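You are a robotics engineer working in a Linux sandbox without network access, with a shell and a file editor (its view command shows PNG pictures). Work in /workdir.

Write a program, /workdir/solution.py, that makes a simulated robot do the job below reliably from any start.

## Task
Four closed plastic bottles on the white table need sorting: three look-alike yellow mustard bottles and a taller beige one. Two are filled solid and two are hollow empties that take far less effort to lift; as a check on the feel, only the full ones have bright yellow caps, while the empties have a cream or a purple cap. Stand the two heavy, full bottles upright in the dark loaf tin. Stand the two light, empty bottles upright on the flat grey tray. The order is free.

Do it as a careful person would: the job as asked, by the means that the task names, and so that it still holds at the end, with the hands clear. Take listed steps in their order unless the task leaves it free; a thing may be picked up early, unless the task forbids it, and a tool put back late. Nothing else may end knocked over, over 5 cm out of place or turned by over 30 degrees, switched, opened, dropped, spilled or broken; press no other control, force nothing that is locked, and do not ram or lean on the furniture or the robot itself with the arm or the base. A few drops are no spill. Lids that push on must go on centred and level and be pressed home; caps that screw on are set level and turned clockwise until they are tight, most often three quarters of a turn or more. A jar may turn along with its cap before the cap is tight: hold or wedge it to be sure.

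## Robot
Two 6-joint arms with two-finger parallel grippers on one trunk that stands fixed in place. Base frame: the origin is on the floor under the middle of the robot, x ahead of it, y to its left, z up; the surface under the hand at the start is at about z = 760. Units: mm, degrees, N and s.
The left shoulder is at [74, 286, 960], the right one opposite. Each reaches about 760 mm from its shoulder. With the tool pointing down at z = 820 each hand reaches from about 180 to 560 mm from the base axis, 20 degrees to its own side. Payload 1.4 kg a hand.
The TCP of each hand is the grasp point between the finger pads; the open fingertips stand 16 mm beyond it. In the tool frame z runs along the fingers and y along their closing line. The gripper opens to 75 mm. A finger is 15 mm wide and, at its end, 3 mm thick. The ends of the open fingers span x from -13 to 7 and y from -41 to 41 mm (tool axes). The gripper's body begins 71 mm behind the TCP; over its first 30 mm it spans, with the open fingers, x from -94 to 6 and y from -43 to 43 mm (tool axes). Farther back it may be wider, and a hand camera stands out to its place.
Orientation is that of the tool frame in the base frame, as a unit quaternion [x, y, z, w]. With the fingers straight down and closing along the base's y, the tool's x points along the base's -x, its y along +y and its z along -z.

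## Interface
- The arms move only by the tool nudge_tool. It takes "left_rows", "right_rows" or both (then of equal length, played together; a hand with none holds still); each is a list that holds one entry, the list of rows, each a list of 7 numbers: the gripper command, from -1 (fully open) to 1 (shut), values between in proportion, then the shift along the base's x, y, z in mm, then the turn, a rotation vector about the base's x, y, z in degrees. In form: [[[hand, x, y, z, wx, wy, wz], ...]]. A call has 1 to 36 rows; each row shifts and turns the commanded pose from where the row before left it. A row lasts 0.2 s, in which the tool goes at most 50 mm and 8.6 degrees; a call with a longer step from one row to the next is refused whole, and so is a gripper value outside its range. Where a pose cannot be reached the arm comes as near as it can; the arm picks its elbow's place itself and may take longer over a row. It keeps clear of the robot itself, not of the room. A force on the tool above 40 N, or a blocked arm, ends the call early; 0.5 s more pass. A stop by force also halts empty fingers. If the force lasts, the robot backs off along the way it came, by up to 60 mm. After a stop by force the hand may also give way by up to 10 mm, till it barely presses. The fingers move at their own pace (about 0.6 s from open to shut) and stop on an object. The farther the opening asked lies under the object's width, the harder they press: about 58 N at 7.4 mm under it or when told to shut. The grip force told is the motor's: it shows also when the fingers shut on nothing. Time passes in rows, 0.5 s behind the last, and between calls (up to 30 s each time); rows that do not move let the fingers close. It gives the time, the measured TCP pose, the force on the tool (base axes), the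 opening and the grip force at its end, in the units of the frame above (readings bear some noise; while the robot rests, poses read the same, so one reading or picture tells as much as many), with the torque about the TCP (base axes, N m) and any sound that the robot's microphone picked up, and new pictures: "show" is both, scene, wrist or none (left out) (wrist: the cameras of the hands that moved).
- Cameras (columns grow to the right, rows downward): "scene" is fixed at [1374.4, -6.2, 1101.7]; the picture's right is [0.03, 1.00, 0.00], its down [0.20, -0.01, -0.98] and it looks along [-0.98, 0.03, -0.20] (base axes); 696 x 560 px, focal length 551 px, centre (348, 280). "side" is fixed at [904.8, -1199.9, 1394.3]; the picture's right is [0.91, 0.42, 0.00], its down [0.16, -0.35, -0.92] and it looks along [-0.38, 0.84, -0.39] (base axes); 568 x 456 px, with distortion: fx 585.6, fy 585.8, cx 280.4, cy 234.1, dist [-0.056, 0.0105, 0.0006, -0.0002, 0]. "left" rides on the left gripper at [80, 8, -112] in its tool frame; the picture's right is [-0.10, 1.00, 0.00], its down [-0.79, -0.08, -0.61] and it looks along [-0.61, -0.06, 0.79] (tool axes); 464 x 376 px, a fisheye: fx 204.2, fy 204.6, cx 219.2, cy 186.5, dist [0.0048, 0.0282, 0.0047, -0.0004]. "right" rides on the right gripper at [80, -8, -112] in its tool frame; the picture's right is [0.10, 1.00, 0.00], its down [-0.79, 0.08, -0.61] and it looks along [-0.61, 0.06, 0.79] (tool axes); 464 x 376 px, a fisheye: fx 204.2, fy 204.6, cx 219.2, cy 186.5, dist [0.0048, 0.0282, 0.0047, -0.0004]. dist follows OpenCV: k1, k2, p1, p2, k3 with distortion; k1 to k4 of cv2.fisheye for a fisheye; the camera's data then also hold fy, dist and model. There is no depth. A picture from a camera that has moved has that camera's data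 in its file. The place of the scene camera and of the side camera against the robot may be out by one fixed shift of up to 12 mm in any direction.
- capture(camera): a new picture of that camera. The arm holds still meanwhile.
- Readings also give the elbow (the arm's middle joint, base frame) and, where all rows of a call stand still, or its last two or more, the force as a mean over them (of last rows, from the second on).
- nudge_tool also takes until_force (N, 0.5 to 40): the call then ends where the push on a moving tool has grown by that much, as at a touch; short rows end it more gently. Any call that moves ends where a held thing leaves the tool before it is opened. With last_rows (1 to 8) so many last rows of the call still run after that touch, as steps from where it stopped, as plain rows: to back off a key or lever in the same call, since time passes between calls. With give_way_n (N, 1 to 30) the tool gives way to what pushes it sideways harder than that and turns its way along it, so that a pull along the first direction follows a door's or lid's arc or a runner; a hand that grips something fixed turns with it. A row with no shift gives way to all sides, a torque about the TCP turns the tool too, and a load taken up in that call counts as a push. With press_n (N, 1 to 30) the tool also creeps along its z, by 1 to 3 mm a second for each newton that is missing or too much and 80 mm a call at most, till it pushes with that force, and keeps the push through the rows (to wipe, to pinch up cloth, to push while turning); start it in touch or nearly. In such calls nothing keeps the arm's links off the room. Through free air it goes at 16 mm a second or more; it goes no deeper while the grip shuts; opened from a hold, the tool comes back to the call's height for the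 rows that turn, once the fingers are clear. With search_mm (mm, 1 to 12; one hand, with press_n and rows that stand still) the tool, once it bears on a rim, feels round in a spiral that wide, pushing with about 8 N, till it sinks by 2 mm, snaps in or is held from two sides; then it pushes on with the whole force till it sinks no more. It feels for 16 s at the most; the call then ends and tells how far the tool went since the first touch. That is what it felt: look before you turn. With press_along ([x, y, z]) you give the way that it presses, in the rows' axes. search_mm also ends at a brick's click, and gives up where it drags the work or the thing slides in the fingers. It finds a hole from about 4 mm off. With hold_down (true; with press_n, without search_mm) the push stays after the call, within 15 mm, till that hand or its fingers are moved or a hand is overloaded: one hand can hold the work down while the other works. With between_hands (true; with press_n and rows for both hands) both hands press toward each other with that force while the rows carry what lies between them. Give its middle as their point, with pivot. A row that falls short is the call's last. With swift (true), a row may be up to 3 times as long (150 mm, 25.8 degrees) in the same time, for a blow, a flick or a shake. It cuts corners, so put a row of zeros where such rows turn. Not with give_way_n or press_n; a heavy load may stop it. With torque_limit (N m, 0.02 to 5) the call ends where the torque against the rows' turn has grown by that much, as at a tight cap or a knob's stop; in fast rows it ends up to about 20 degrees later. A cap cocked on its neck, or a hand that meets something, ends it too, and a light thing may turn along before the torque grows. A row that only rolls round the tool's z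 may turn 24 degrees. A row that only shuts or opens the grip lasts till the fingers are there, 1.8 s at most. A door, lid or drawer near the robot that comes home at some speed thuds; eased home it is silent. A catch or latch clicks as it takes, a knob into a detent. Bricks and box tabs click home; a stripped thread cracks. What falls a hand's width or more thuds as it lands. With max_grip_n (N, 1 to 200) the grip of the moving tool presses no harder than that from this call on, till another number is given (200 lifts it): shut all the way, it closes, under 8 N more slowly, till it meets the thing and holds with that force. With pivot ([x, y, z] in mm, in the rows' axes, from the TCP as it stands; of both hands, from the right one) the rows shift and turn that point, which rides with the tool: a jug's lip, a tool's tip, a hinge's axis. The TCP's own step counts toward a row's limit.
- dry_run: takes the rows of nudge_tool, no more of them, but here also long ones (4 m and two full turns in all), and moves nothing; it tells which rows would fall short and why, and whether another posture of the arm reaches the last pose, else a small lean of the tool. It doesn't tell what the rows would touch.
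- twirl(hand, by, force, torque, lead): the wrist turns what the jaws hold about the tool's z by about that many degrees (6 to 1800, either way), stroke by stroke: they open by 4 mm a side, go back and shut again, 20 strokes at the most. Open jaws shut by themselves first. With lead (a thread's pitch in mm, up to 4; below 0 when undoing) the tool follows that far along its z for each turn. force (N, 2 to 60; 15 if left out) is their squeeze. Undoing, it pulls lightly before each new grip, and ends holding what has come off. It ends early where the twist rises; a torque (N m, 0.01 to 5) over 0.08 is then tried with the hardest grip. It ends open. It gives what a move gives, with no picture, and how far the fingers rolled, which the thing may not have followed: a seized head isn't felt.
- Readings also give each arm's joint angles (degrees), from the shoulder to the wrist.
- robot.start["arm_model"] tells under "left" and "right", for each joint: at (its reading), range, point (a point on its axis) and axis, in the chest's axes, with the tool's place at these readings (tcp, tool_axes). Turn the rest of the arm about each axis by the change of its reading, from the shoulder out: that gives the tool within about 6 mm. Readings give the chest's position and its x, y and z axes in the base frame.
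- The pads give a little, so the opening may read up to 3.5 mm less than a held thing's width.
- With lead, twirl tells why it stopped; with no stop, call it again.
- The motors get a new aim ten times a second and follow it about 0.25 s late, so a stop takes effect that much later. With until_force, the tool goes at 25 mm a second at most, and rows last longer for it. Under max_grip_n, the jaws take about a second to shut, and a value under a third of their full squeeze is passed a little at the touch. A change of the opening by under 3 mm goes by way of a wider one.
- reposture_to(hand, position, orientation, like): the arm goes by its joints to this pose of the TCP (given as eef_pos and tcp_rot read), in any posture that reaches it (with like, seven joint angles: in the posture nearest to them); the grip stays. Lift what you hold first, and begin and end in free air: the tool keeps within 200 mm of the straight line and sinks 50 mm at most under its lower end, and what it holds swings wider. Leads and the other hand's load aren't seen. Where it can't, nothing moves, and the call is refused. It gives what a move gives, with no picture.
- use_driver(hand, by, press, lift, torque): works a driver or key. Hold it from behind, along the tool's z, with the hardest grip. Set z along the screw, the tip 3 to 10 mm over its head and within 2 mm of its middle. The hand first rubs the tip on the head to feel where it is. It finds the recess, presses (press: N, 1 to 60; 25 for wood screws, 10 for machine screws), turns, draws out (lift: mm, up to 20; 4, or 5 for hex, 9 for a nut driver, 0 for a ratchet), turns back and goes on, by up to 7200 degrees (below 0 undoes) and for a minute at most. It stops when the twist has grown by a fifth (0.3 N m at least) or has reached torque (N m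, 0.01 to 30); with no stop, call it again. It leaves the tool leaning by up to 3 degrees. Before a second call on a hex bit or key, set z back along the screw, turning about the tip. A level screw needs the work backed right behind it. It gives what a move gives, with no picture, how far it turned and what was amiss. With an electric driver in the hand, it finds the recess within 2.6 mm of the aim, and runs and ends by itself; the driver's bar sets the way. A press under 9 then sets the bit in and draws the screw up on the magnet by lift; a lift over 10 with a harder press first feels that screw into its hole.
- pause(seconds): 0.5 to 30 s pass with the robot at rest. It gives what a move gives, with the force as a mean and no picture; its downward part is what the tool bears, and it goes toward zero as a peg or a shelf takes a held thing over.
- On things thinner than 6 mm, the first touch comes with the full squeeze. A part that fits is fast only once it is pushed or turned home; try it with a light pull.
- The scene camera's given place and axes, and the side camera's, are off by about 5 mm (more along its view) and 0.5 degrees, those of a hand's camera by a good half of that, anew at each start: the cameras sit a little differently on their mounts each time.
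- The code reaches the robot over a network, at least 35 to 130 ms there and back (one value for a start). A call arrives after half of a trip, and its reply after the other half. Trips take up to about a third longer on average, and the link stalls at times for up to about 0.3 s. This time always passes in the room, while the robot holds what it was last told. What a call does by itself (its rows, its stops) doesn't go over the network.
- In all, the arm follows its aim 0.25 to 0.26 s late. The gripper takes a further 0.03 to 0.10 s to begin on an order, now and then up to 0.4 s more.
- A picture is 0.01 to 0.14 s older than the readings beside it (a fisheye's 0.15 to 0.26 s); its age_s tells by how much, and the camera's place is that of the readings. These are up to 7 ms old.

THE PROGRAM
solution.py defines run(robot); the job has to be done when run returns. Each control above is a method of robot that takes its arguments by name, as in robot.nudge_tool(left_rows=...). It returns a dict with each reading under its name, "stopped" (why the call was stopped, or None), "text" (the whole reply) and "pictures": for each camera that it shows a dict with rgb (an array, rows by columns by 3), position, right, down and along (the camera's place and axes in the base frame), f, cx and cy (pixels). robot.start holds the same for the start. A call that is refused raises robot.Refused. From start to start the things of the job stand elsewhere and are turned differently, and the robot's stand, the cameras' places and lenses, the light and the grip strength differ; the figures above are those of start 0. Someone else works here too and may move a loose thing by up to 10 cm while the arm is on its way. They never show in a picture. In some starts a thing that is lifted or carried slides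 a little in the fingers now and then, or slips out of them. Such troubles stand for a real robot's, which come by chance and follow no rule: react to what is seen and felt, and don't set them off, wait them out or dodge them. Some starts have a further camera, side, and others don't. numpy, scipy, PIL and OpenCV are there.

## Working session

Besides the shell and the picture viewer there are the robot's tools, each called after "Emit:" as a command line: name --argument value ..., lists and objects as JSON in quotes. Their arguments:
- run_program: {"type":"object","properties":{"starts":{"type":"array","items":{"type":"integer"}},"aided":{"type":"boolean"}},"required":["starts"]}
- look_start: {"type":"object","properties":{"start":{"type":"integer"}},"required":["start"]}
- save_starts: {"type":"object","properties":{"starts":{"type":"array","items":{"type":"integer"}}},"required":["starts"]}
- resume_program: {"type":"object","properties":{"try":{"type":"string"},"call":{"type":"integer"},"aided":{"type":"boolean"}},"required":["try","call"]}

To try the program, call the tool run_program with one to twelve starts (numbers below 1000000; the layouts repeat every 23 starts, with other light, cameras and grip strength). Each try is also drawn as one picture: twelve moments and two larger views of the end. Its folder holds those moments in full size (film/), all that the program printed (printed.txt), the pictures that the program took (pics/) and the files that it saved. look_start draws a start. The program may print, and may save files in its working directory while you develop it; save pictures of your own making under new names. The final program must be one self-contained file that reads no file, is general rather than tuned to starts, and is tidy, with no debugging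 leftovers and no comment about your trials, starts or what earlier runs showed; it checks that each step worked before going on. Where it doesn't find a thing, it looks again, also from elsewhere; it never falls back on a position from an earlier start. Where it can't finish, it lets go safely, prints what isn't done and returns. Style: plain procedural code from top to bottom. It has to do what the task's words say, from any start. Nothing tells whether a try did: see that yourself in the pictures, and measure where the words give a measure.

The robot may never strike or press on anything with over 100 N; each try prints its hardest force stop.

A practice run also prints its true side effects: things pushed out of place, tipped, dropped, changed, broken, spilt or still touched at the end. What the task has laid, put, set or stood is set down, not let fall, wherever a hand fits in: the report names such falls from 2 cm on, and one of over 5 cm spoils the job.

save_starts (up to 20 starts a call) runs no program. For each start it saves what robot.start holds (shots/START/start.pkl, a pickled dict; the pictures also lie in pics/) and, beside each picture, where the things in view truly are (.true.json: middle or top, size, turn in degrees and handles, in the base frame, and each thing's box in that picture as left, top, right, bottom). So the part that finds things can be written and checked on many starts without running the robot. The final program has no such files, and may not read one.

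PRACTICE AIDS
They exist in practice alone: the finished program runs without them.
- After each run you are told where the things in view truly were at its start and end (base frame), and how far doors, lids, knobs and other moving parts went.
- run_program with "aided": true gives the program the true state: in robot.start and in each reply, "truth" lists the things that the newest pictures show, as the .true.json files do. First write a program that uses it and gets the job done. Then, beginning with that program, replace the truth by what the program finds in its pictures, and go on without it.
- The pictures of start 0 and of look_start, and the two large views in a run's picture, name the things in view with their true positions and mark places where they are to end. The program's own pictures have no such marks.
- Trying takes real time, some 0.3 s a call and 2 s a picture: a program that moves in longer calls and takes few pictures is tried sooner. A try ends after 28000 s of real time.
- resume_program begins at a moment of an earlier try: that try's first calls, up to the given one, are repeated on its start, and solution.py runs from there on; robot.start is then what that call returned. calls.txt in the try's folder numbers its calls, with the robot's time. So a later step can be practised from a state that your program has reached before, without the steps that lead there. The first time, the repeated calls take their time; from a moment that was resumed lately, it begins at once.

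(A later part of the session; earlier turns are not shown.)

View /workdir/view/a.jpg

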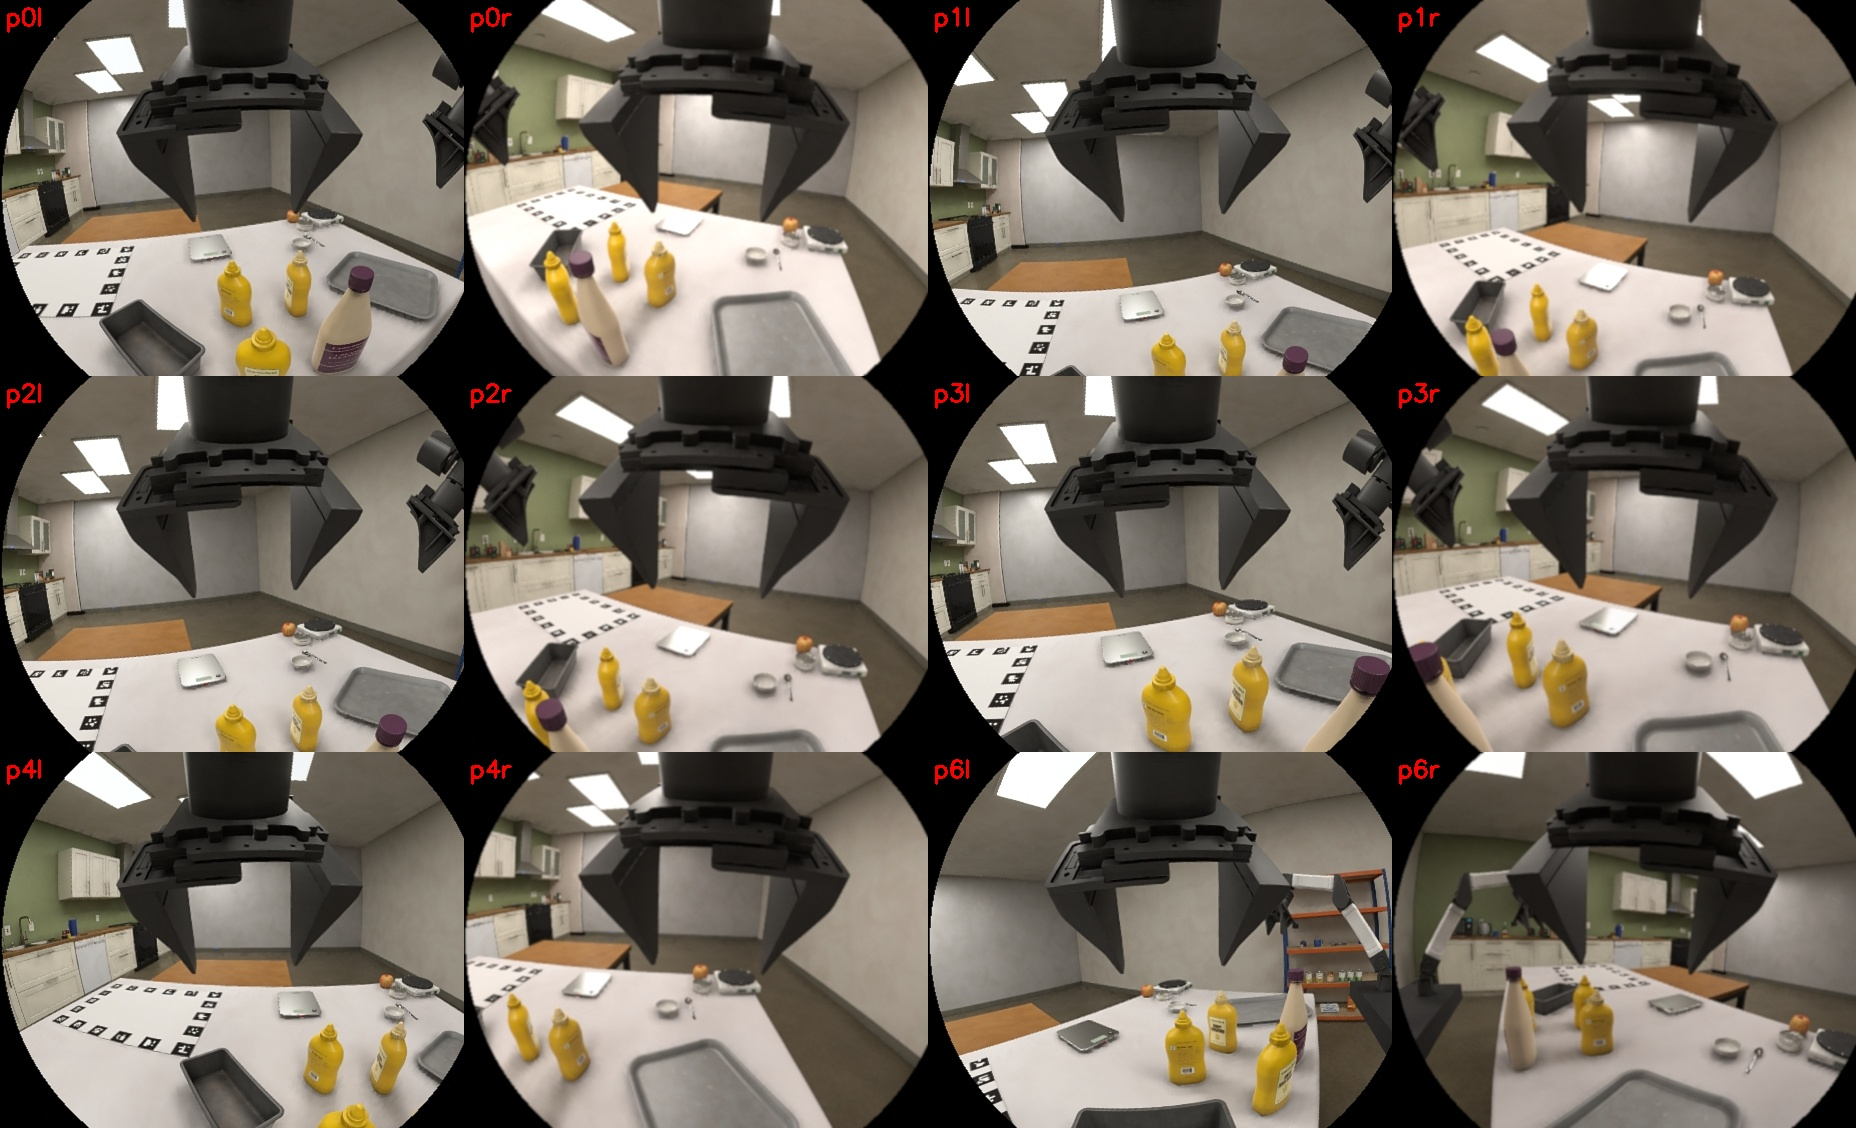

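```bash
cd /workdir/dev && cat > data.py <<'E'
import pickle,json,glob,os,numpy as np
def truth_things(lst):
    out={}
    for t in lst:
        n=t['name']
        if 'cap' in n: continue
        c=t.get('centre',t.get('top'))
        key={'cleanser bottle':'tall','honey mustard bottle':'honey','mild mustard bottle':'mild','mustard bottle':'must','loaf tin':'tin','object tray':'tray'}.get(n,n)
        out[key]=(c[0],c[1],t['yaw'])
    return out
def layout(s):
    out={}
    for k in range(s%23,200,23):
        for f in glob.glob(f'/workdir/shots/{k}/pics/*.true.json'):
            out.update(truth_things(json.load(open(f))['things']))
    return out
def start(s): return pickle.load(open(f'/workdir/shots/{s}/start.pkl','rb'))
E
cat > col.py <<'E'
from data import *
import cv2,matplotlib
E
python3 -c "import matplotlib" ; python3 -c "import torch"; python3 -c "import numba"; python3 -c "import sklearn"
cat > col.py <<'E'
from data import *
import cv2
def project(p,P):
    Q=(np.asarray(P,float)-p['position'])@np.array([p['right'],p['down'],p['along']]).T
    k=p.get('dist',np.zeros(5))
    if p.get('model')=='fisheye':
        r=np.hypot(Q[:,0],Q[:,1]);t=np.arctan2(r,Q[:,2]);s=t*(1+k[0]*t**2+k[1]*t**4+k[2]*t**6+k[3]*t**8)/r
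    else:
        r2=(Q[:,0]**2+Q[:,1]**2)/Q[:,2]**2;s=(1+k[0]*r2+k[1]*r2**2)/Q[:,2]
    return np.c_[p['cx']+p['f']*s*Q[:,0],p['cy']+p.get('fy',p['f'])*s*Q[:,1]]
def white(p):
    g=np.mgrid[350:850:20,-450:600:20].reshape(2,-1).T
    uv=project(p,np.c_[g,np.full(len(g),760)]).round().astype(int);H,W=p['rgb'].shape[:2]
    uv=uv[(uv[:,0]>=0)&(uv[:,0]<W)&(uv[:,1]>=0)&(uv[:,1]<H)]
    c=p['rgb'][uv[:,1],uv[:,0]].astype(float);m=c.min(1)
    return np.median(c[m>=np.percentile(m,70)],0)
if __name__=='__main__':
  pts={}
  for s in range(32):
    d=start(s)
    for cam in d['pictures']:
        p=d['pictures'][cam];w=white(p)
        if s<12: print(s,cam,w,end=' | ')
        for t in json.load(open(f'../shots/{s}/pics/000_{cam}.true.json'))['things']:
            if 'box' not in t: continue
            b=t['box'];n=t['name']
            if n=='nozzle cap':
                L=layout(s);n='cream' if abs(L['honey'][0]-t['centre'][0])+abs(L['honey'][1]-t['centre'][1])<3 else 'ycap'
            if 'mustard' in n: n='must'
            u,v=(b[0]+b[2])//2,(b[1]+b[3])//2
            if n in('must','cleanser bottle'): v=int(b[1]+(b[3]-b[1])*(.2 if cam in('scene','side') else .8))
            if n in('cream','ycap') and cam in('scene','side'): v=int(b[1]+(b[3]-b[1])*.6)
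            c=np.median(p['rgb'][max(v-1,0):v+2,max(u-1,0):u+2].reshape(-1,3),0)/w
            pts.setdefault((n,cam in('scene','side')),[]).append([c[0],c[1]/c[0],c[2]/c[0]])
    if s<12: print()
  for k in sorted(pts):
    a=np.array(pts[k]);print(k,len(a),[np.percentile(a[:,i],[5,20,50,80,95]).round(2).tolist() for i in range(3)])
E
python3 col.py
```

```text
0 scene [194. 194. 186.] | 0 right [223.  209.5 198. ] | 0 left [192.  179.  170.5] | 0 side [220. 205. 193.] | 
1 scene [194. 201. 204.] | 1 right [220. 211. 207.] | 1 left [216. 201. 190.] | 1 side [194. 190. 187.] | 
2 scene [213. 206. 202.] | 2 right [231. 218. 209.] | 2 left [233. 224. 217.] | 2 side [241. 220. 206.] | 
3 scene [199. 184. 160.] | 3 right [203. 188. 179.] | 3 left [199.  188.5 179.5] | 3 side [200. 192. 190.] | 
4 scene [204. 193. 184.] | 4 right [210. 212. 212.] | 4 left [190.  182.  176.5] | 4 side [215. 204. 198.] | 
5 scene [227. 215. 205.] | 5 right [202. 193. 186.] | 5 left [241. 235. 232.] | 5 side [226.  212.  204.5] | 
6 scene [211. 198. 191.] | 6 right [211. 197. 187.] | 6 left [186. 173. 164.] | 6 side [214.  204.5 198. ] | 
7 scene [211.5 199.  188. ] | 7 right [238. 224. 214.] | 7 left [254. 238. 228.] | 7 side [184.  174.5 170.5] | 
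8 scene [203. 196. 190.] | 8 right [221. 217. 214.] | 8 left [237. 230. 223.] | 8 side [201.  191.5 188. ] | 
9 scene [220. 213. 209.] | 9 right [201. 192. 187.] | 9 left [200. 189. 179.] | 9 side [240. 230. 220.] | 
10 scene [216. 199. 193.] | 10 right [212. 198. 188.] | 10 left [187. 176. 168.] | 10 side [194. 207. 215.] | 
11 scene [222. 228. 229.] | 11 right [229.5 221.  217. ] | 11 left [237.5 226.5 221.5] | 11 side [243. 233. 228.] | 
('cleanser bottle', False) 63 [[0.21, 0.24, 0.69, 0.87, 1.06], [0.86, 0.92, 0.97, 0.99, 1.01], [0.65, 0.78, 0.9, 0.98, 1.0]]
('cleanser bottle', True) 64 [[0.6, 0.74, 0.86, 0.93, 0.96], [0.9, 0.91, 0.92, 0.93, 0.93], [0.74, 0.76, 0.77, 0.79, 0.8]]
('cleanser cap', False) 23 [[0.23, 0.25, 0.29, 0.44, 0.64], [0.62, 0.64, 0.67, 0.73, 0.97], [0.8, 0.83, 0.86, 0.92, 0.98]]
('cleanser cap', True) 62 [[0.22, 0.3, 0.33, 0.36, 0.38], [0.63, 0.65, 0.66, 0.67, 0.69], [0.82, 0.84, 0.86, 0.87, 0.89]]
('cream', False) 9 [[0.0, 0.41, 0.83, 0.9, 0.96], [nan, nan, nan, nan, nan], [nan, nan, nan, nan, nan]]
('cream', True) 46 [[0.78, 0.82, 0.93, 0.99, 1.06], [0.89, 0.9, 0.91, 0.92, 0.93], [0.6, 0.63, 0.64, 0.67, 0.69]]
('loaf tin', False) 44 [[0.22, 0.29, 0.34, 0.46, 0.72], [0.84, 0.96, 0.98, 0.99, 1.0], [0.27, 0.9, 0.94, 0.97, 0.99]]
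('loaf tin', True) 46 [[0.23, 0.25, 0.34, 0.46, 0.61], [0.82, 0.96, 0.98, 1.0, 1.01], [0.46, 0.9, 0.95, 0.98, 1.0]]
('must', False) 167 [[0.23, 0.67, 0.83, 0.92, 1.01], [0.79, 0.81, 0.83, 0.94, 1.0], [0.1, 0.14, 0.25, 0.71, 0.97]]
('must', True) 192 [[0.77, 0.86, 0.96, 1.04, 1.09], [0.81, 0.82, 0.83, 0.84, 0.86], [0.1, 0.13, 0.2, 0.26, 0.35]]
('object tray', False) 64 [[0.25, 0.58, 0.64, 0.67, 0.72], [0.97, 1.01, 1.02, 1.03, 1.03], [0.94, 0.99, 1.01, 1.03, 1.03]]
('object tray', True) 64 [[0.58, 0.6, 0.63, 0.66, 0.86], [0.85, 1.01, 1.02, 1.02, 1.03], [0.43, 1.0, 1.01, 1.02, 1.03]]
('ycap', False) 88 [[0.63, 0.69, 0.77, 0.85, 0.94], [0.77, 0.79, 0.81, 0.83, 0.84], [0.1, 0.13, 0.18, 0.22, 0.35]]
('ycap', True) 127 [[0.7, 0.82, 0.93, 0.98, 1.03], [0.79, 0.82, 0.83, 0.84, 0.85], [0.09, 0.15, 0.21, 0.25, 0.27]]Traceback (most recent call last):
  File "<string>", line 1, in <module>
    import matplotlib
ModuleNotFoundError: No module named 'matplotlib'
Traceback (most recent call last):
  File "<string>", line 1, in <module>
    import torch
ModuleNotFoundError: No module named 'torch'
Traceback (most recent call last):
  File "<string>", line 1, in <module>
    import numba
ModuleNotFoundError: No module named 'numba'
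Traceback (most recent call last):
  File "<string>", line 1, in <module>
    import sklearn
ModuleNotFoundError: No module named 'sklearn'
/workdir/dev/col.py:34: RuntimeWarning: invalid value encountered in scalar divide
  pts.setdefault((n,cam in('scene','side')),[]).append([c[0],c[1]/c[0],c[2]/c[0]])
```

```bash
cd /workdir/dev && cat > vis0.py <<'E'
import numpy as np, cv2
from scipy.spatial.transform import Rotation as Rot
from scipy.ndimage import map_coordinates
TABLE=760.
UP=np.array([0,0,1.])
def turn(v): return Rot.from_rotvec(v,degrees=True).as_matrix()
# rings: z, half length, half width, corner radius along, corner radius across, colour of the band above
def body(z,a,b,k,c): return (z,a,b,a*k,b*k,c)
def disc(z,r,c): return (z,r,r,r,r,c)
SHAPES={
 'mustard':[body(0,41,23,.8,'yellow'),body(4,44.5,26.5,.8,'yellow'),body(14,45.5,27.5,.8,'yellow'),body(35,45,27,.8,'yellow'),body(55,42,26,.8,'yellow'),body(70,40.5,25,.8,'yellow'),body(88,42,26,.8,'yellow'),body(108,44,27,.8,'yellow'),body(125,42,26,.8,'yellow'),body(136,36,24,.85,'yellow'),body(144,26,20,.9,'yellow'),disc(150,16,'cap'),disc(151,18.5,'cap'),disc(163,18.5,'cap'),disc(164,11.5,'cap'),disc(170,10.5,'cap'),disc(186,3.5,'cap')],
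 'tall':[body(0,44,26,.8,'beige'),body(5,48,29.5,.8,'beige'),body(40,49,30,.8,'beige'),body(80,49.5,30.5,.8,'beige'),body(115,49.5,30.5,.8,'beige'),body(130,47,29.5,.8,'beige'),body(160,36,25,.85,'beige'),body(190,26,20,.9,'beige'),disc(218,16,'beige'),disc(223,16,'purple'),disc(224,19,'purple'),disc(246,19,'purple')],
 'tin':[(0,103,43,12,12,'dark'),(5,107,47,14,14,'dark'),(35,112,52,14,14,'dark'),(66,117,57,14,14,'dark'),(67,125,65,20,20,'dark'),(70,125,65,20,20,'dark'),(70,116,56,14,14,'dark'),(35,110,50,14,14,'dark'),(4,103,43,12,12,'dark')],
 'tray':[(0,165,120,25,25,'grey'),(18,178,133,35,35,'grey'),(21,180,135,37,37,'grey'),(22,173,128,32,32,'grey'),(4,162,117,25,25,'grey')],
}
def mesh(rings):
    long=rings[0][1]>80
    q=np.radians(np.linspace(0,90,7));n=7 if long else 0
    ux=np.r_[np.ones(n+7),np.linspace(1,0,n+1,endpoint=False)[1:]]
    uy=np.r_[np.linspace(0,1,n+1,endpoint=False)[1:],np.ones(n+7)]
    t=np.r_[np.zeros(n),q,np.full(n,np.pi/2)]
    V=[]
    for z,a,b,ra,rb,_ in rings:
        ra,rb=min(ra,a-.05),min(rb,b-.05)
        x=ux*(a-ra)+ra*np.cos(t);y=uy*(b-rb)+rb*np.sin(t)
        x=np.r_[x,-x[::-1]];y=np.r_[y,y[::-1]]
        V.append(np.c_[np.r_[x,-x],np.r_[y,-y],np.full(2*len(x),z)])
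    V=np.array(V)
    V=np.concatenate([V[:1]*[.001,.001,1],V,V[-1:]*[.001,.001,1]])
    W=np.roll(V,-1,1)
    N=np.cross(W[1:]-V[:-1],V[1:]-W[:-1]);N/=np.linalg.norm(N,axis=2,keepdims=True)
    return dict(V=V,N=N,C=(V[:-1]+V[1:]+W[:-1]+W[1:])/4,colour=[rings[0][5]]+[r[5] for r in rings])
MESH={k:mesh(v) for k,v in SHAPES.items()}
def project(v,P):
    Q=(P-v['pos'])@v['rot'];p=v['pic']
    x,y,z=Q[...,0],Q[...,1],Q[...,2]
    k=p.get('dist',np.zeros(5))
    if p.get('model')=='fisheye':
        r=np.hypot(x,y)+1e-9;t=np.minimum(np.arctan2(r,z),1.6);t2=t*t
        s=t*(1+t2*(k[0]+t2*(k[1]+t2*(k[2]+t2*k[3]))))/r
    else:
        z=np.maximum(z,30);r2=np.minimum((x*x+y*y)/z**2,1.5);s=(1+r2*(k[0]+r2*k[1]))/z
    return np.stack([p['cx']+p['f']*s*x,p['cy']+p.get('fy',p['f'])*s*y],-1)
def ramp(x,a,b): return np.clip((x-a)/(b-a),0,1)
def at(img,uv,order=0):
    if order==0:
        return img[np.clip(np.rint(uv[...,1]).astype(int),0,img.shape[0]-1),np.clip(np.rint(uv[...,0]).astype(int),0,img.shape[1]-1)]
    return cv2.remap(img,uv[...,0].astype(np.float32),uv[...,1].astype(np.float32),cv2.INTER_LINEAR,borderMode=cv2.BORDER_REPLICATE)
def make_view(name,p,white=None):
    v=dict(name=name,pic=p,pos=np.array(p['position'],float),rot=Rot.from_matrix(np.array([p['right'],p['down'],p['along']]).T).as_matrix())
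    v['pos0'],v['rot0']=v['pos'].copy(),v['rot'].copy()
    rgb=p['rgb'].astype(np.float32);H,W=rgb.shape[:2]
    blind=np.ones((H,W),np.uint8);blind[2:-2,2:-2]=0
    hand=name in('left','right')
    if hand:
        yy,xx=np.mgrid[:H,:W];blind[np.hypot(xx-W/2,yy-H/2)>226]=1
    g=np.mgrid[350:900:15,-450:600:15].reshape(2,-1).T
    uv=project(v,np.c_[g,np.full(len(g),TABLE)]);c=at(rgb,uv[at(blind,uv)==0]);m=c.min(1)
    v['white']=np.median(c[m>=np.percentile(m,70)],0) if white is None else white
    img=v['img']=(rgb/v['white']).astype(np.float32)
    r,g,b=cv2.split(cv2.GaussianBlur(img,(0,0),.6));gr,br=g/(r+.01),b/(r+.01)
    yellow=ramp(br,.56,.42)*ramp(gr,.66,.73)*ramp(r,.2,.3)
    pale=ramp(br,.92,.85)*ramp(br,.42,.54)*ramp(gr,.78,.84)*ramp(r,.35,.48)
    purple=ramp(gr,.86,.76)*ramp(br-gr,0,.08)
    neutral=ramp(br,.72,.82)*ramp(gr,.84,.91)
    dark=neutral*ramp(r,.62,.5)
    v['maps']=dict(yellow=yellow,cap=np.minimum(yellow+pale,1),beige=np.minimum(pale+purple,1),purple=purple,dark=dark,grey=neutral*ramp(r,.82,.72),pale=pale)
    if hand:
        zone=np.zeros((H,W),np.uint8);zone[142:,85:380]=1
        blind|=cv2.dilate((zone&(dark>.5)&(r<.42)).astype(np.uint8),np.ones((7,7),np.uint8))
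    v['blind']=blind
    v['sigma']=np.array([8,8,8,4,4,4.]) if hand else np.array([10,10,10,.5,.5,.5])
    return v
def make_thing(kind,x,y,yaw,sigma=(100,100,.01,.01,.01,100)):
    t=dict(kind=kind,pos=np.array([x,y,TABLE],float),rot=turn([0,0,yaw]),sigma=np.array(sigma,float))
    t['pos0'],t['rot0']=t['pos'].copy(),t['rot'].copy()
    return t
def yaw_of(t): return np.degrees(np.arctan2(t['rot'][1,0],t['rot'][0,0]))
def render(v,things):
    H,W=v['blind'].shape;faces=np.zeros((H,W),np.int32)
    quads,depth,owner=[np.zeros((1,4,2))],[[1e5]],[[-1]]
    for i,t in enumerate(things):
        m=MESH[t['kind']];eye=(v['pos']-t['pos'])@t['rot']
        uv=project(v,m['V']@t['rot'].T+t['pos']);w=np.roll(uv,-1,1)
        front=((eye-m['C'])*m['N']).sum(2)>0
        d=np.linalg.norm(eye-m['C'],axis=2)
        if t['kind'] in('tin','tray'): d[-1]+=300
        quads.append(np.stack([uv[:-1],w[:-1],w[1:],uv[1:]],2)[front]);depth.append(d[front]);owner.append(np.full(front.sum(),i))
    quads,depth,owner=np.rint(np.clip(np.concatenate(quads),-2000,2000)*8).astype(np.int32),np.concatenate(depth),np.concatenate(owner)
    for j in np.argsort(-depth)[1:]:
        cv2.fillConvexPoly(faces,quads[j],int(j),8,3)
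    return owner[faces],depth[faces]
def outline(v,t):
    m=MESH[t['kind']];V=m['V'];W=np.roll(V,-1,1);eye=(v['pos']-t['pos'])@t['rot']
    front=((eye-m['C'])*m['N']).sum(2)>0
    k,j=np.nonzero(front!=np.roll(front,1,1));k2,j2=np.nonzero(front[1:]!=front[:-1])
    A=np.r_[V[k,j],V[k2+1,j2]];B=np.r_[V[k+1,j],W[k2+1,j2]]
    N=np.r_[m['N'][k,j]+m['N'][k,j-1],m['N'][k2,j2]+m['N'][k2+1,j2]];band=np.r_[k,k2+front[k2+1,j2]]
    key=np.r_[np.c_[k,j,k+1,j],np.c_[k2+1,j2,k2+1,(j2+1)%V.shape[1]]]
    A,B,N=A@t['rot'].T+t['pos'],B@t['rot'].T+t['pos'],N@t['rot'].T
    L=np.linalg.norm(project(v,A)-project(v,B),axis=1)
    s=np.cumsum(L);u=np.arange(1,s[-1],3.);i=np.searchsorted(s,u);f=((s[i]-u)/L[i])[:,None]
    P=A[i]+f*(B-A)[i];uv=project(v,P)
    d=project(v,P+.01*(B-A)[i])-uv;n=d[:,::-1]*[1,-1]/(np.linalg.norm(d,axis=1,keepdims=True)+1e-12)
    n*=np.sign(((project(v,P+N[i])-uv)*n).sum(1))[:,None]
    return P,uv,n,np.array(m['colour'])[band[i]],key[i],f
def edges(v,things,reach):
    owner,depth=render(v,things);out=[]
    kinds=np.array([t['kind'] for t in things]+[''])
    for i,t in enumerate(things):
        P,uv,n,colour,key,f=outline(v,t)
        o=at(owner,uv+2*n)
        ok=(at(owner,uv-n)==i)&(kinds[o]!=t['kind'])&(at(depth,uv+2*n)>np.linalg.norm(P-v['pos'],axis=1))&(at(v['blind'],uv)==0)
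        P,uv,n,colour,key,f=P[ok],uv[ok],n[ok],colour[ok],key[ok],f[ok]
        if len(P)==0: continue
        k=np.arange(-reach-2,reach+3);line=uv[:,None]+k[:,None]*n[:,None]
        rgb=at(v['img'],line,1);p=np.zeros(line.shape[:2])
        for c in set(colour): p[colour==c]=at(v['maps'][c],line[colour==c],1)
        g=np.linalg.norm(rgb[:,2:]-rgb[:,:-2],axis=2)
        step=np.clip(p[:,:-4]-p[:,4:],0,1)*(at(v['blind'],line[:,2:-2])==0)
        peak=(g[:,1:-1]>=g[:,:-2])&(g[:,1:-1]>=g[:,2:])
        score=step*peak*np.sqrt(g[:,1:-1])*np.exp(-.7*(k[2:-2]/reach)**2)
        b=score.argmax(1);r=np.arange(len(b))
        g0,g1,g2=g[r,b],g[r,b+1],g[r,b+2]
        off=k[b+2]+np.clip(.5*(g0-g2)/np.minimum(g0-2*g1+g2,-1e-6),-.5,.5)
        w=step[r,b]*ramp(g1,.03,.15)*(score[r,b]>0)
        out.append(dict(i=i,P=P,uv=uv,n=n,off=off,w=w,key=key,f=f))
    return out
def offset(o): return np.r_[o['pos']-o['pos0'],Rot.from_matrix(o['rot']@o['rot0'].T).as_rotvec(degrees=True)]
def fit(views,things,reaches=(12,8,5,3,3)):
    items=things+views;n=6*len(items)
    prior=np.concatenate([1/o['sigma']**2 for o in items])
    for reach in reaches:
        Js,rs,ws=[],[],[]
        for j,v in enumerate(views):
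            v['edges']=edges(v,things,reach)
            for e in v['edges']:
                P=e['P'];G=np.stack([((project(v,P+d*.1)-e['uv'])*e['n']).sum(1)*10 for d in np.eye(3)],1);e['G']=G
                J=np.zeros((len(P),n));a,b=6*e['i'],6*(len(things)+j)
                J[:,a:a+6]=np.c_[G,np.radians(np.cross(P-things[e['i']]['pos'],G))]
                J[:,b:b+6]=-np.c_[G,np.radians(np.cross(P-v['pos'],G))]
                Js.append(J);rs.append(e['off']);ws.append(e['w'])
        J,r,w=np.concatenate(Js),np.concatenate(rs),np.concatenate(ws)
        x0=np.concatenate([offset(o) for o in items]);x=np.zeros(n)
        for scale in(reach,reach/2,reach/3,reach/4):
            q=w/(1+((r-J@x)/scale)**2)**2/2
            A=(J*q[:,None]).T@J+np.diag(prior)
            x=np.linalg.solve(A,J.T@(q*r)-prior*x0)
        for o,d in zip(items,x.reshape(-1,6)):
            o['pos']=o['pos']+d[:3];o['rot']=turn(d[3:])@o['rot']
    for o,s in zip(items,np.sqrt(np.diag(np.linalg.inv(A))).reshape(-1,6)): o['spread']=s
    return np.sqrt((q*(r-J@x)**2).sum()/q.sum())
BODY=dict(mustard='yellow',tall='beige',tin='dark',tray='grey')
def align(v,things,reach=30):
    owner,_=render(v,things);score=0;seen=(v['blind']==0)
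    for kind in('mustard','tall','tin','tray'):
        m=np.isin(owner,[i for i,t in enumerate(things) if t['kind']==kind]).astype(np.float32)
        m=m-cv2.GaussianBlur(m,(0,0),6)
        score=score+cv2.matchTemplate(np.pad((v['maps'][BODY[kind]]-.3)*seen,reach).astype(np.float32),m,cv2.TM_CCORR)*(1 if kind=='mustard' else .5)
    du,dv=np.array(cv2.minMaxLoc(score)[3])-reach
    v['rot']=v['rot']@turn(np.degrees([dv,-du,0])/v['pic']['f'])
def draw(v,things,z=2):
    im=cv2.resize(v['pic']['rgb'][:,:,::-1],None,fx=z,fy=z,interpolation=cv2.INTER_CUBIC)
    for e in edges(v,things,3):
        for uv,w,o in zip(e['uv'],e['w'],e['off']):
            cv2.circle(im,tuple(np.rint((uv+.5)*z-.5).astype(int)),1,(0,160,0) if w>.3 and abs(o)<1.5 else (0,0,255),-1)
    return im[::-1,::-1].copy() if v['name'] in('left','right') else im
KIND=dict(tall='tall',honey='mustard',mild='mustard',must='mustard',tin='tin',tray='tray')
def true_things(L,sigma=(.3,.3,.01,.01,.01,.3)): return [make_thing(KIND[k],*L[k],sigma=sigma) for k in KIND]
E
cat > t1.py <<'E'
from vis0 import *
from data import *
import time
L=pickle.load(open('/workdir/runs/003_start2/log.pkl','rb'));ims=[]
for tag,c,r in L:
    for name,p in r['pictures'].items():
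        t0=time.time();T=true_things(layout(2));v=make_view(name,p);v['sigma']*=3
        align(v,T);e=fit([v],T)
        print(tag,name,offset(v).round(1),v['spread'].round(1),round(e,2),round(time.time()-t0,2))
        if tag in('p0','p3') : ims.append(draw(v,T))
cv2.imwrite('../view/a.jpg',np.vstack([np.hstack(ims[:2]),np.hstack(ims[2:])]))
E
python3 t1.py
```

```text
start scene [ 1.5 15.7  3.  -0.5  0.2 -0.1] [2.3 1.7 2.6 0.1 0.2 0.1] 0.31 0.57
start right [ 5.2  1.8 -0.8 -1.   0.7 -1. ] [2.6 1.4 2.3 0.1 0.4 0.2] 0.33 0.32
start left [-6.1 -4.1  6.  -1.5 -1.8  2.1] [1.6 1.3 1.6 0.1 0.3 0.2] 0.29 0.29
start side [-1.6 14.4 18.  -0.2 -0.8 -0.3] [ 8.   6.6 10.   0.2  0.3  0.2] 0.34 0.33
p0 right [ 4.3  0.1  0.6 -0.   1.5 -0.3] [2.2 1.9 2.  0.2 0.3 0.2] 0.32 0.22
p0 left [-11.2  -2.3   6.8  -2.1  -1.6   0.6] [1.1 1.3 1.2 0.1 0.2 0.1] 0.3 0.2
p1 scene [ 1.2 15.5  2.8 -0.5  0.2 -0.1] [2.3 1.7 2.7 0.1 0.2 0.1] 0.32 0.29
p1 right [ 0.3  0.3 -0.6  0.2  1.3 -0.3] [2.2 1.9 2.3 0.2 0.3 0.2] 0.32 0.23
p1 left [-12.9  -3.4   7.2  -2.1  -1.8   0.2] [1.8 2.3 2.  0.2 0.2 0.2] 0.24 0.23
p2 right [ 2.1  0.7 -0.2  0.2  1.5 -0.3] [1.7 1.5 1.6 0.1 0.2 0.1] 0.3 0.19
p2 left [-11.7  -2.5   8.9  -2.   -1.7   0.5] [1.7 1.9 1.9 0.1 0.2 0.2] 0.28 0.17
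p3 right [ 2.9  2.2 -0.7  0.2  1.6 -0.5] [1.4 1.2 1.  0.1 0.2 0.2] 0.31 0.24
p3 left [-10.9  -1.2   6.1  -2.   -1.5   0.5] [1.1 1.5 1.2 0.1 0.2 0.2] 0.29 0.21
p4 right [ 4.4  1.   0.4  0.6  1.2 -0.3] [4.5 4.3 3.4 0.3 0.5 0.3] 0.26 0.17
p4 left [-11.   -0.5   7.   -2.2  -2.6   0.4] [1.8 2.1 2.  0.2 0.3 0.2] 0.26 0.17
p5 right [ 4.5  5.9  3.4  1.   2.1 -0.3] [2.7 1.8 3.1 0.2 0.3 0.2] 0.32 0.17
p5 left [-10.2   6.4   6.5  -1.3  -1.5   0.8] [1.5 1.1 1.4 0.1 0.2 0.1] 0.25 0.18
p6 scene [-0.  16.7  1.7 -0.5  0.3 -0.1] [2.3 1.8 2.8 0.1 0.2 0.1] 0.32 0.28
p6 right [ 0.2  6.4  5.2  0.9  2.3 -0.8] [3.3 1.5 2.9 0.2 0.3 0.2] 0.33 0.17
p6 left [-11.    6.8   8.7  -0.8  -0.9   1.3] [2.  1.2 1.6 0.1 0.3 0.2] 0.28 0.19
p7 right [ 6.5  4.6  0.7  0.9  1.6 -0.6] [3.  3.  2.9 0.3 0.3 0.2] 0.33 0.28
p7 left [-9.9  3.7  5.7 -1.3 -2.2  1.3] [1.5 1.6 2.  0.1 0.2 0.2] 0.27 0.28
p8 right [ 2.4  1.6 -0.9  0.9  1.2 -0.7] [ 5.7 18.9  7.9  1.8  1.3  1.9] 0.28 0.24
p8 left [-9.5 -1.2  8.4 -1.9 -1.5  0.2] [ 4.9 11.5  4.3  1.1  1.1  1.5] 0.24 0.24
p9 right [  3.4 -20.3  -5.5   1.4   0.3   0.7] [4.1 3.7 3.1 0.3 0.5 0.3] 0.33 0.25
p9 left [-8.  -3.7  6.  -2.2 -3.1  1.4] [1.7 2.3 1.6 0.4 0.3 0.2] 0.29 0.23
p10 right [ 0.9 -0.6 -1.6  0.1  1.  -0.8] [2.2 1.9 2.  0.1 0.3 0.2] 0.33 0.17
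p10 left [-12.2  -3.8   7.2  -2.4  -2.1   0.6] [1.7 2.5 1.9 0.2 0.2 0.2] 0.25 0.17
```

View /workdir/view/a.jpg

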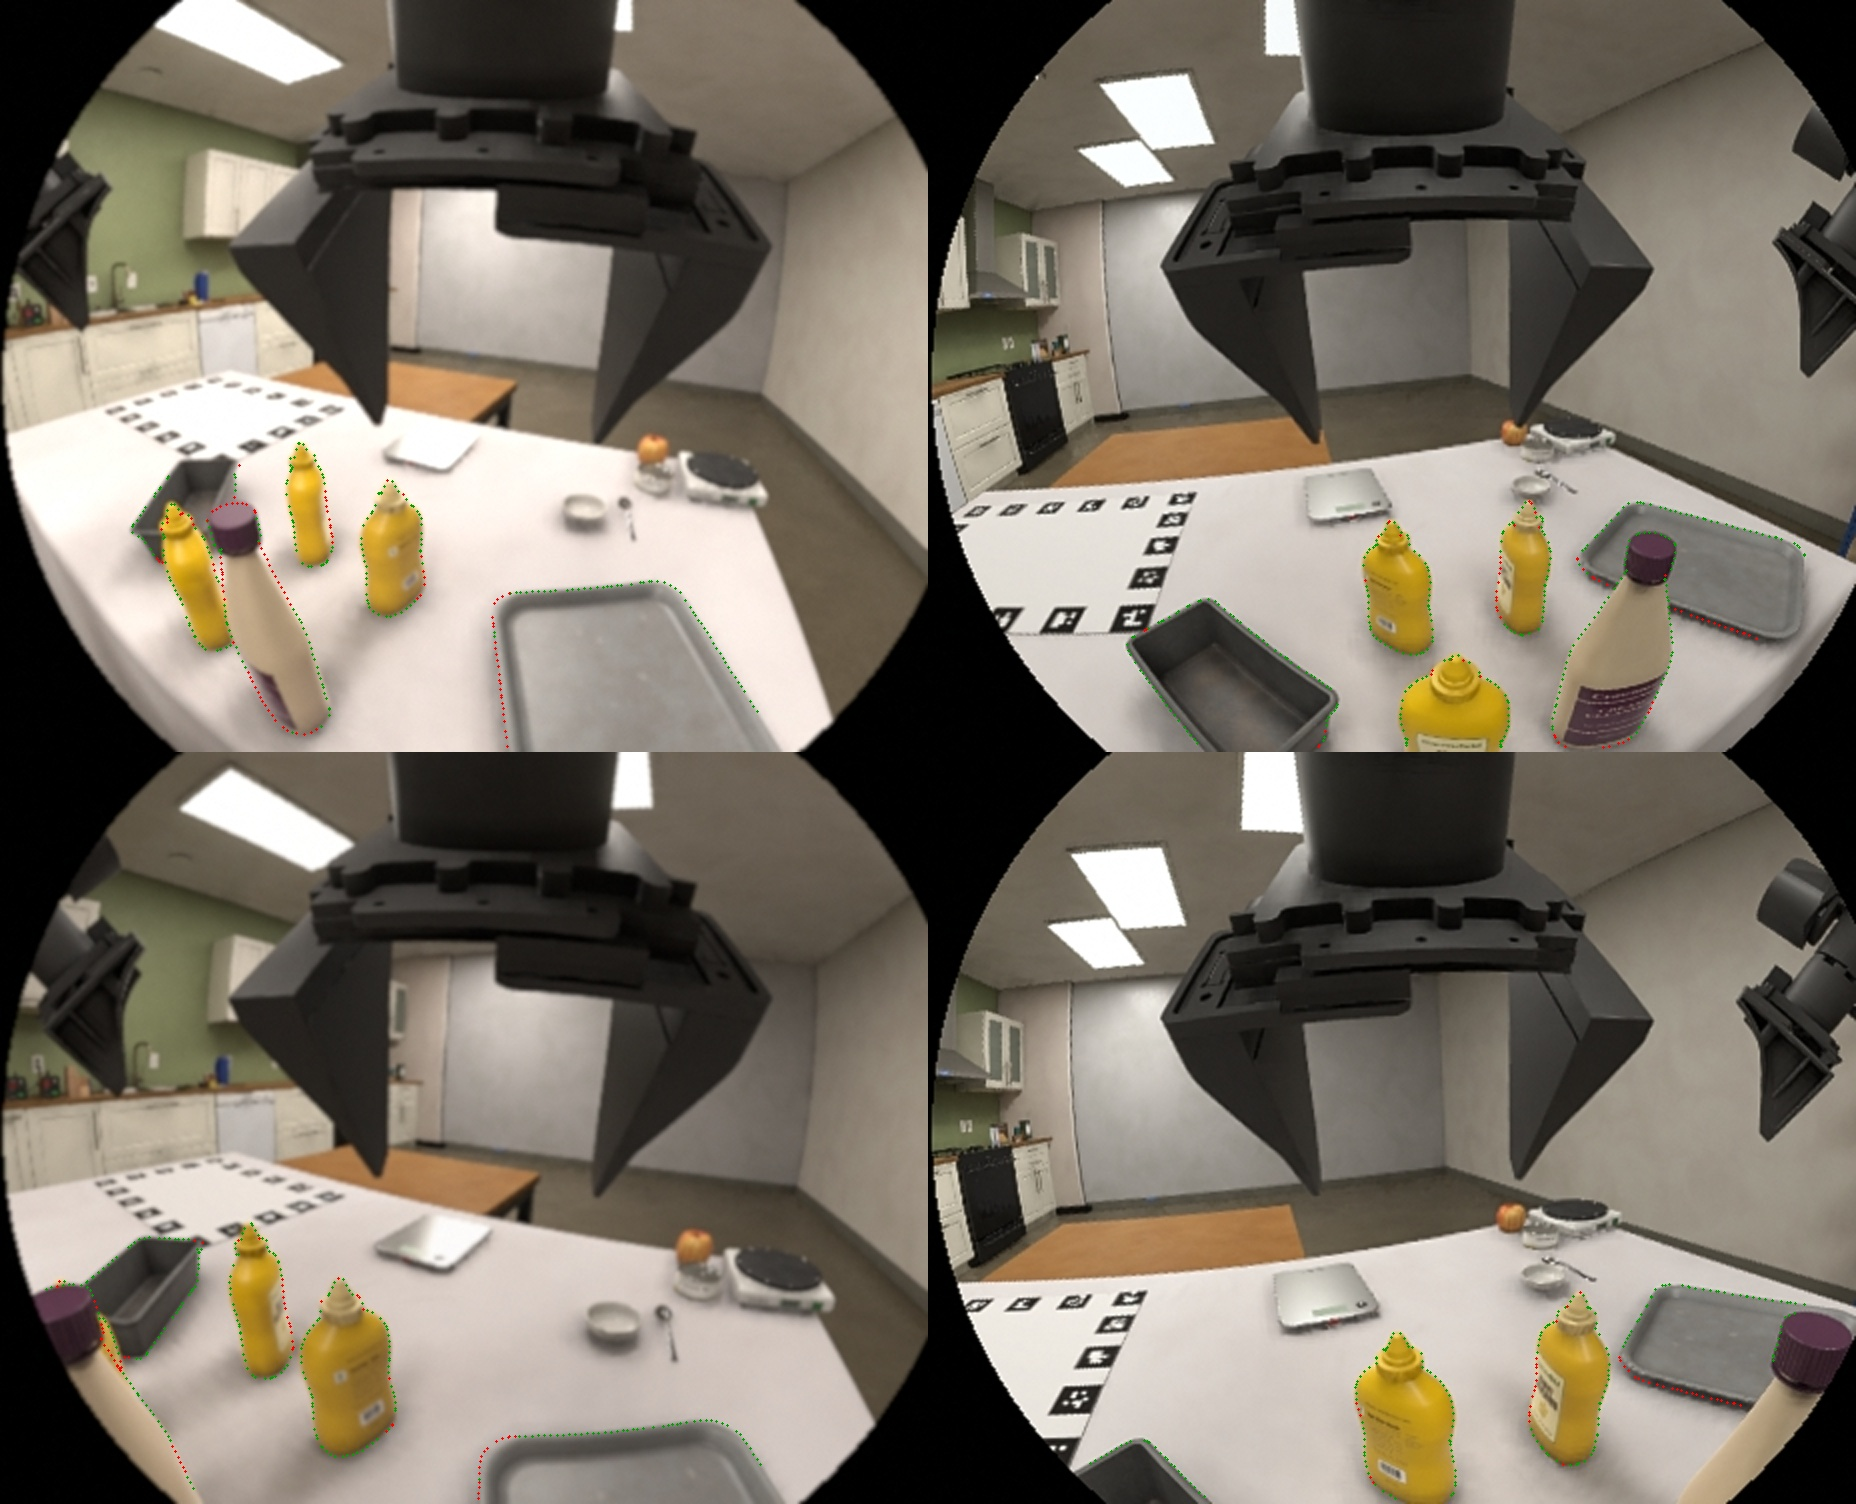

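```bash
cd /workdir/dev && cat > shape.py <<'E'
import vis0
from vis0 import *
from data import *
import sys
views=[]
for s in range(32):
    d=start(s)
    for name,p in d['pictures'].items():
        if name=='side' and s%3: continue
        T=true_things(layout(s));v=make_view(name,p);v['sigma']*=2
        align(v,T,30 if name in('left','right') else 15);e=fit([v],T)
        if name in('left','right'): print(s,name,offset(v).round(1),round(e,2))
        views.append((v,T))
def mk(kind,x):
    R=SH0[kind];out=[]
    for i,r in enumerate(R):
        z,a,b,ra,rb,c=r;dz,da,db=x[3*i:3*i+3]
        if a==b: out.append((z+dz,a+da,a+da,a+da,a+da,c))
        elif kind in('tin','tray'): out.append((z+dz,a+da,b+db,ra+x[-1]*10,rb+x[-1]*10,c))
        else: out.append((z+dz,a+da,b+db,(a+da)*min(ra/a+x[-1]*.1,1),(b+db)*min(rb/b+x[-2]*.1,1),c))
    return out
SH0=dict(SHAPES);X={k:np.zeros(3*len(SH0[k])+2) for k in SH0}
for it in range(5):
    for kind in SH0:
        x=X[kind];V0=mesh(mk(kind,x))['V']
        dV=np.array([(mesh(mk(kind,x+.01*d))['V']-V0)/.01 for d in np.eye(len(x))])
        Js,rs,ws=[],[],[]
        for v,T in views:
            for e in v['edges']:
                t=T[e['i']]
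                if t['kind']!=kind: continue
                k=e['key'];D=dV[:,k[:,0],k[:,1]]*(1-e['f'])+dV[:,k[:,2],k[:,3]]*e['f']
                Js.append((D*(e['G']@t['rot'])).sum(2).T);rs.append(e['off']);ws.append(e['w'])
        J,r,w=map(np.concatenate,(Js,rs,ws));q=w/(1+(r/1.2)**2)**2
        pr=np.tile([20,2,2.],len(SH0[kind]));pr=np.r_[pr,2,2]
        X[kind]=x+np.linalg.solve((J*q[:,None]).T@J+np.diag(pr),J.T@(q*r)-pr*x)
        MESH[kind]=mesh(mk(kind,X[kind]));print(it,kind,np.sqrt((q*r*r).sum()/q.sum()).round(3))
    for v,T in views: fit([v],T,(3,3))
for kind in SH0:
    print(kind,[tuple(round(float(a),1) for a in r[:5]) for r in mk(kind,X[kind])])
E
time python3 shape.py
```

```text
0 right [-6.2  1.6 -9.1  1.1 -2.7  1.8] 0.29
0 left [ 2.3  2.9  1.5  0.9  0.8 -2.7] 0.3
1 right [11.6 -3.3  3.9 -3.9  1.8  0.6] 0.34
1 left [6.4 5.1 2.7 1.5 1.8 1.1] 0.27
2 right [ 4.9  1.7 -0.9 -1.   0.7 -1. ] 0.34
2 left [-6.2 -4.   5.9 -1.5 -1.8  2.1] 0.29
3 right [ 7.   2.9  0.1 -0.4 -0.  -0.9] 0.33
3 left [ 0.5  5.4  3.6  0.5  1.2 -0.4] 0.26
4 right [ 5.1 -0.2  1.3 -1.4  0.7  3.1] 0.26
4 left [-4.  -3.9 -1.2 -1.7 -1.6 -0.1] 0.24
5 right [-15.9  14.5 -11.4  -2.   -3.2   0.3] 0.42
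5 left [-0.4  5.6 -2.  -1.5 -1.8 -1.3] 0.28
6 right [ 9.1 -2.7  2.1 -3.   2.3 -1.3] 0.28
6 left [ 0.1  1.8  6.2  0.7  1.4 -0.6] 0.31
7 right [26.7 14.5  6.7 -1.2 -0.7 -1.8] 0.42
7 left [-6.2 -5.  -3.6 -1.9 -4.9 -0.1] 0.26
8 right [ 2.7  7.7 -2.3 -0.3  0.3 -4.8] 0.29
8 left [ 4.  -0.4  5.2 -0.2  1.   1.6] 0.29
9 right [8.6 1.5 1.  1.1 0.2 1.6] 0.32
9 left [-3.6 -9.2 -1.4 -2.  -1.8  4.6] 0.29
10 right [ 5.4  2.2 -4.2 -2.1 -1.3 -1.5] 0.26
10 left [ 1.9 -0.   5.4  0.4  2.2  0.7] 0.28
11 right [-2.7 12.6 -7.6 -0.  -2.8 -2.5] 0.28
11 left [-1.2 -8.4  4.9  0.5  0.7  6.5] 0.31
12 right [-3.2 -3.  -0.9  1.2  0.1  2.1] 0.25
12 left [ 0.   0.4  8.4 -0.3  1.9  1.5] 0.31
13 right [ 25.4 -23.4   9.   -6.1   8.1   1.3] 0.27
13 left [ 6.3  2.9  0.9  0.7  0.9 -2.9] 0.22Traceback (most recent call last):
  File "/workdir/dev/shape.py", line 10, in <module>
    T=true_things(layout(s));v=make_view(name,p);v['sigma']*=2
  File "/workdir/dev/vis0.py", line 169, in true_things
    def true_things(L,sigma=(.3,.3,.01,.01,.01,.3)): return [make_thing(KIND[k],*L[k],sigma=sigma) for k in KIND]
                                                                                 ~^^^
KeyError: 'tin'

real	0m17.723s
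user	0m18.281s
sys	0m1.357s
```

Emit:
save_starts --starts '[37,60,83,106,32,33,34,35,36,38,39,40,41,42,43,44,45]'

```text
shots/37: start.pkl, pics/000_scene.true.json, pics/000_right.true.json, pics/000_left.true.json, pics/000_side.true.json
shots/60: start.pkl, pics/000_scene.true.json, pics/000_right.true.json, pics/000_left.true.json, pics/000_side.true.json
shots/83: start.pkl, pics/000_scene.true.json, pics/000_right.true.json, pics/000_left.true.json, pics/000_side.true.json
shots/106: start.pkl, pics/000_scene.true.json, pics/000_right.true.json, pics/000_left.true.json, pics/000_side.true.json
shots/32: start.pkl, pics/000_scene.true.json, pics/000_right.true.json, pics/000_left.true.json
shots/33: start.pkl, pics/000_scene.true.json, pics/000_right.true.json, pics/000_left.true.json, pics/000_side.true.json
shots/34: start.pkl, pics/000_scene.true.json, pics/000_right.true.json, pics/000_left.true.json, pics/000_side.true.json
shots/35: start.pkl, pics/000_scene.true.json, pics/000_right.true.json, pics/000_left.true.json, pics/000_side.true.json
shots/36: start.pkl, pics/000_scene.true.json, pics/000_right.true.json, pics/000_left.true.json, pics/000_side.true.json
shots/38: start.pkl, pics/000_scene.true.json, pics/000_right.true.json, pics/000_left.true.json, pics/000_side.true.json
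shots/39: start.pkl, pics/000_scene.true.json, pics/000_right.true.json, pics/000_left.true.json, pics/000_side.true.json
shots/40: start.pkl, pics/000_scene.true.json, pics/000_right.true.json, pics/000_left.true.json, pics/000_side.true.json
shots/41: start.pkl, pics/000_scene.true.json, pics/000_right.true.json, pics/000_left.true.json, pics/000_side.true.json
shots/42: start.pkl, pics/000_scene.true.json, pics/000_right.true.json, pics/000_left.true.json, pics/000_side.true.json
shots/43: start.pkl, pics/000_scene.true.json, pics/000_right.true.json, pics/000_left.true.json, pics/000_side.true.json
shots/44: start.pkl, pics/000_scene.true.json, pics/000_right.true.json, pics/000_left.true.json, pics/000_side.true.json
shots/45: start.pkl, pics/000_scene.true.json, pics/000_right.true.json, pics/000_left.true.json, pics/000_side.true.json
```

```bash
cd /workdir/dev && python3 -c "
from data import *
print(layout(14))" && sed -i "s/if name in('left','right'): print(s,name.*/pass/" shape.py && time python3 shape.py
```

```text
{'tall': (432.0, -81.0, -154.0), 'tray': (522.0, -435.0, 82.0), 'mild': (386.0, 58.0, 61.0), 'must': (616.0, 172.0, -27.0), 'honey': (750.0, -82.0, 21.0), 'tin': (533.0, 375.0, 90.0)}
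0 mustard 0.417
0 tall 0.402
0 tin 0.382
0 tray 0.398
1 mustard 0.323
1 tall 0.364
1 tin 0.318
1 tray 0.368
2 mustard 0.305
2 tall 0.353
2 tin 0.281
2 tray 0.333
3 mustard 0.304
3 tall 0.346
3 tin 0.274
3 tray 0.311
4 mustard 0.305
4 tall 0.342
4 tin 0.27
4 tray 0.303
mustard [(0.4, 41.4, 23.9, 30.7, 18.0), (3.7, 44.2, 26.2, 32.8, 19.7), (14.0, 44.9, 26.2, 33.3, 19.7), (35.0, 43.9, 25.5, 32.5, 19.2), (55.0, 41.4, 24.3, 30.7, 18.3), (70.0, 41.0, 24.0, 30.4, 18.1), (88.0, 43.3, 25.5, 32.1, 19.2), (107.9, 45.0, 26.4, 33.3, 19.8), (125.0, 42.3, 25.3, 31.3, 19.0), (135.9, 36.6, 22.2, 29.0, 17.8), (143.9, 25.9, 18.3, 21.8, 15.6), (150.0, 17.4, 17.4, 17.4, 17.4), (151.0, 18.8, 18.8, 18.8, 18.8), (163.5, 18.9, 18.9, 18.9, 18.9), (164.6, 15.9, 15.9, 15.9, 15.9), (170.0, 11.5, 11.5, 11.5, 11.5), (186.0, 4.6, 4.6, 4.6, 4.6)]
tall [(0.0, 44.0, 26.5, 34.5, 20.0), (4.8, 48.7, 29.8, 38.1, 22.5), (40.0, 48.7, 29.3, 38.1, 22.2), (80.0, 49.2, 30.1, 38.5, 22.8), (115.0, 49.1, 30.7, 38.4, 23.2), (129.9, 46.1, 28.5, 36.1, 21.6), (160.0, 36.2, 22.9, 30.2, 18.5), (190.0, 26.4, 16.9, 23.3, 14.5), (218.1, 16.3, 16.3, 16.3, 16.3), (223.0, 16.4, 16.4, 16.4, 16.4), (224.1, 18.8, 18.8, 18.8, 18.8), (246.3, 19.0, 19.0, 19.0, 19.0)]
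tin [(0.2, 102.7, 43.0, 8.7, 8.7), (4.9, 108.2, 48.2, 10.7, 10.7), (35.0, 112.6, 52.2, 10.7, 10.7), (66.0, 117.3, 57.1, 10.7, 10.7), (67.3, 124.2, 64.8, 16.7, 16.7), (70.0, 124.9, 64.8, 16.7, 16.7), (70.0, 116.0, 56.0, 10.7, 10.7), (35.0, 110.0, 50.0, 10.7, 10.7), (4.0, 103.0, 43.0, 8.7, 8.7)]
tray [(-0.7, 165.8, 121.9, 38.3, 38.3), (18.0, 178.3, 133.3, 48.3, 48.3), (21.3, 180.2, 135.1, 50.3, 50.3), (22.0, 173.0, 128.0, 45.3, 45.3), (4.0, 162.0, 117.0, 38.3, 38.3)]
real	0m58.125s
user	1m17.258s
sys	0m2.185s
```

```bash
cd /workdir/dev && cat > tips.py <<'E'
from vis0 import *
from data import *
ims=[]
for s in (0,2,4,7,9,11):
    d=start(s)
    for h in('left','right'):
        v=make_view(h,d['pictures'][h]);R=Rot.from_quat(d[h+'_tcp_rot']).as_matrix();p=np.array(d[h+'_eef_pos'])
        if s==0: print(h,((v['pos']-p)@R).round(1),(R.T@v['rot']).round(3).T.tolist())
        z=4;im=cv2.resize(v['pic']['rgb'][:,:,::-1],None,fx=z,fy=z,interpolation=cv2.INTER_CUBIC)
        im=cv2.convertScaleAbs(im,alpha=1.3)
        for sg in(1,-1):
            for P,c in(([0,37.5*sg,0],(0,0,255)),([7,37.5*sg,16],(0,255,0)),([-13,37.5*sg,16],(255,0,0)),([0,37.5*sg,16],(0,255,255))):
                uv=project(v,p+R@P);cv2.circle(im,tuple(np.rint((uv+.5)*z-.5).astype(int)),3,c,-1)
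        ims.append(im[135*z:215*z,140*z:300*z][::-1,::-1])
cv2.imwrite('../view/a.jpg',np.vstack([np.hstack(ims[i:i+3]) for i in range(0,12,3)]))
E
python3 tips.py
```

```text
left [  80.6    7.7 -111.1] [[-0.098, 0.995, 0.001], [-0.787, -0.077, -0.612], [-0.609, -0.061, 0.791]]
right [  80.5   -7.5 -111.6] [[0.095, 0.995, 0.001], [-0.787, 0.076, -0.613], [-0.61, 0.057, 0.79]]
```

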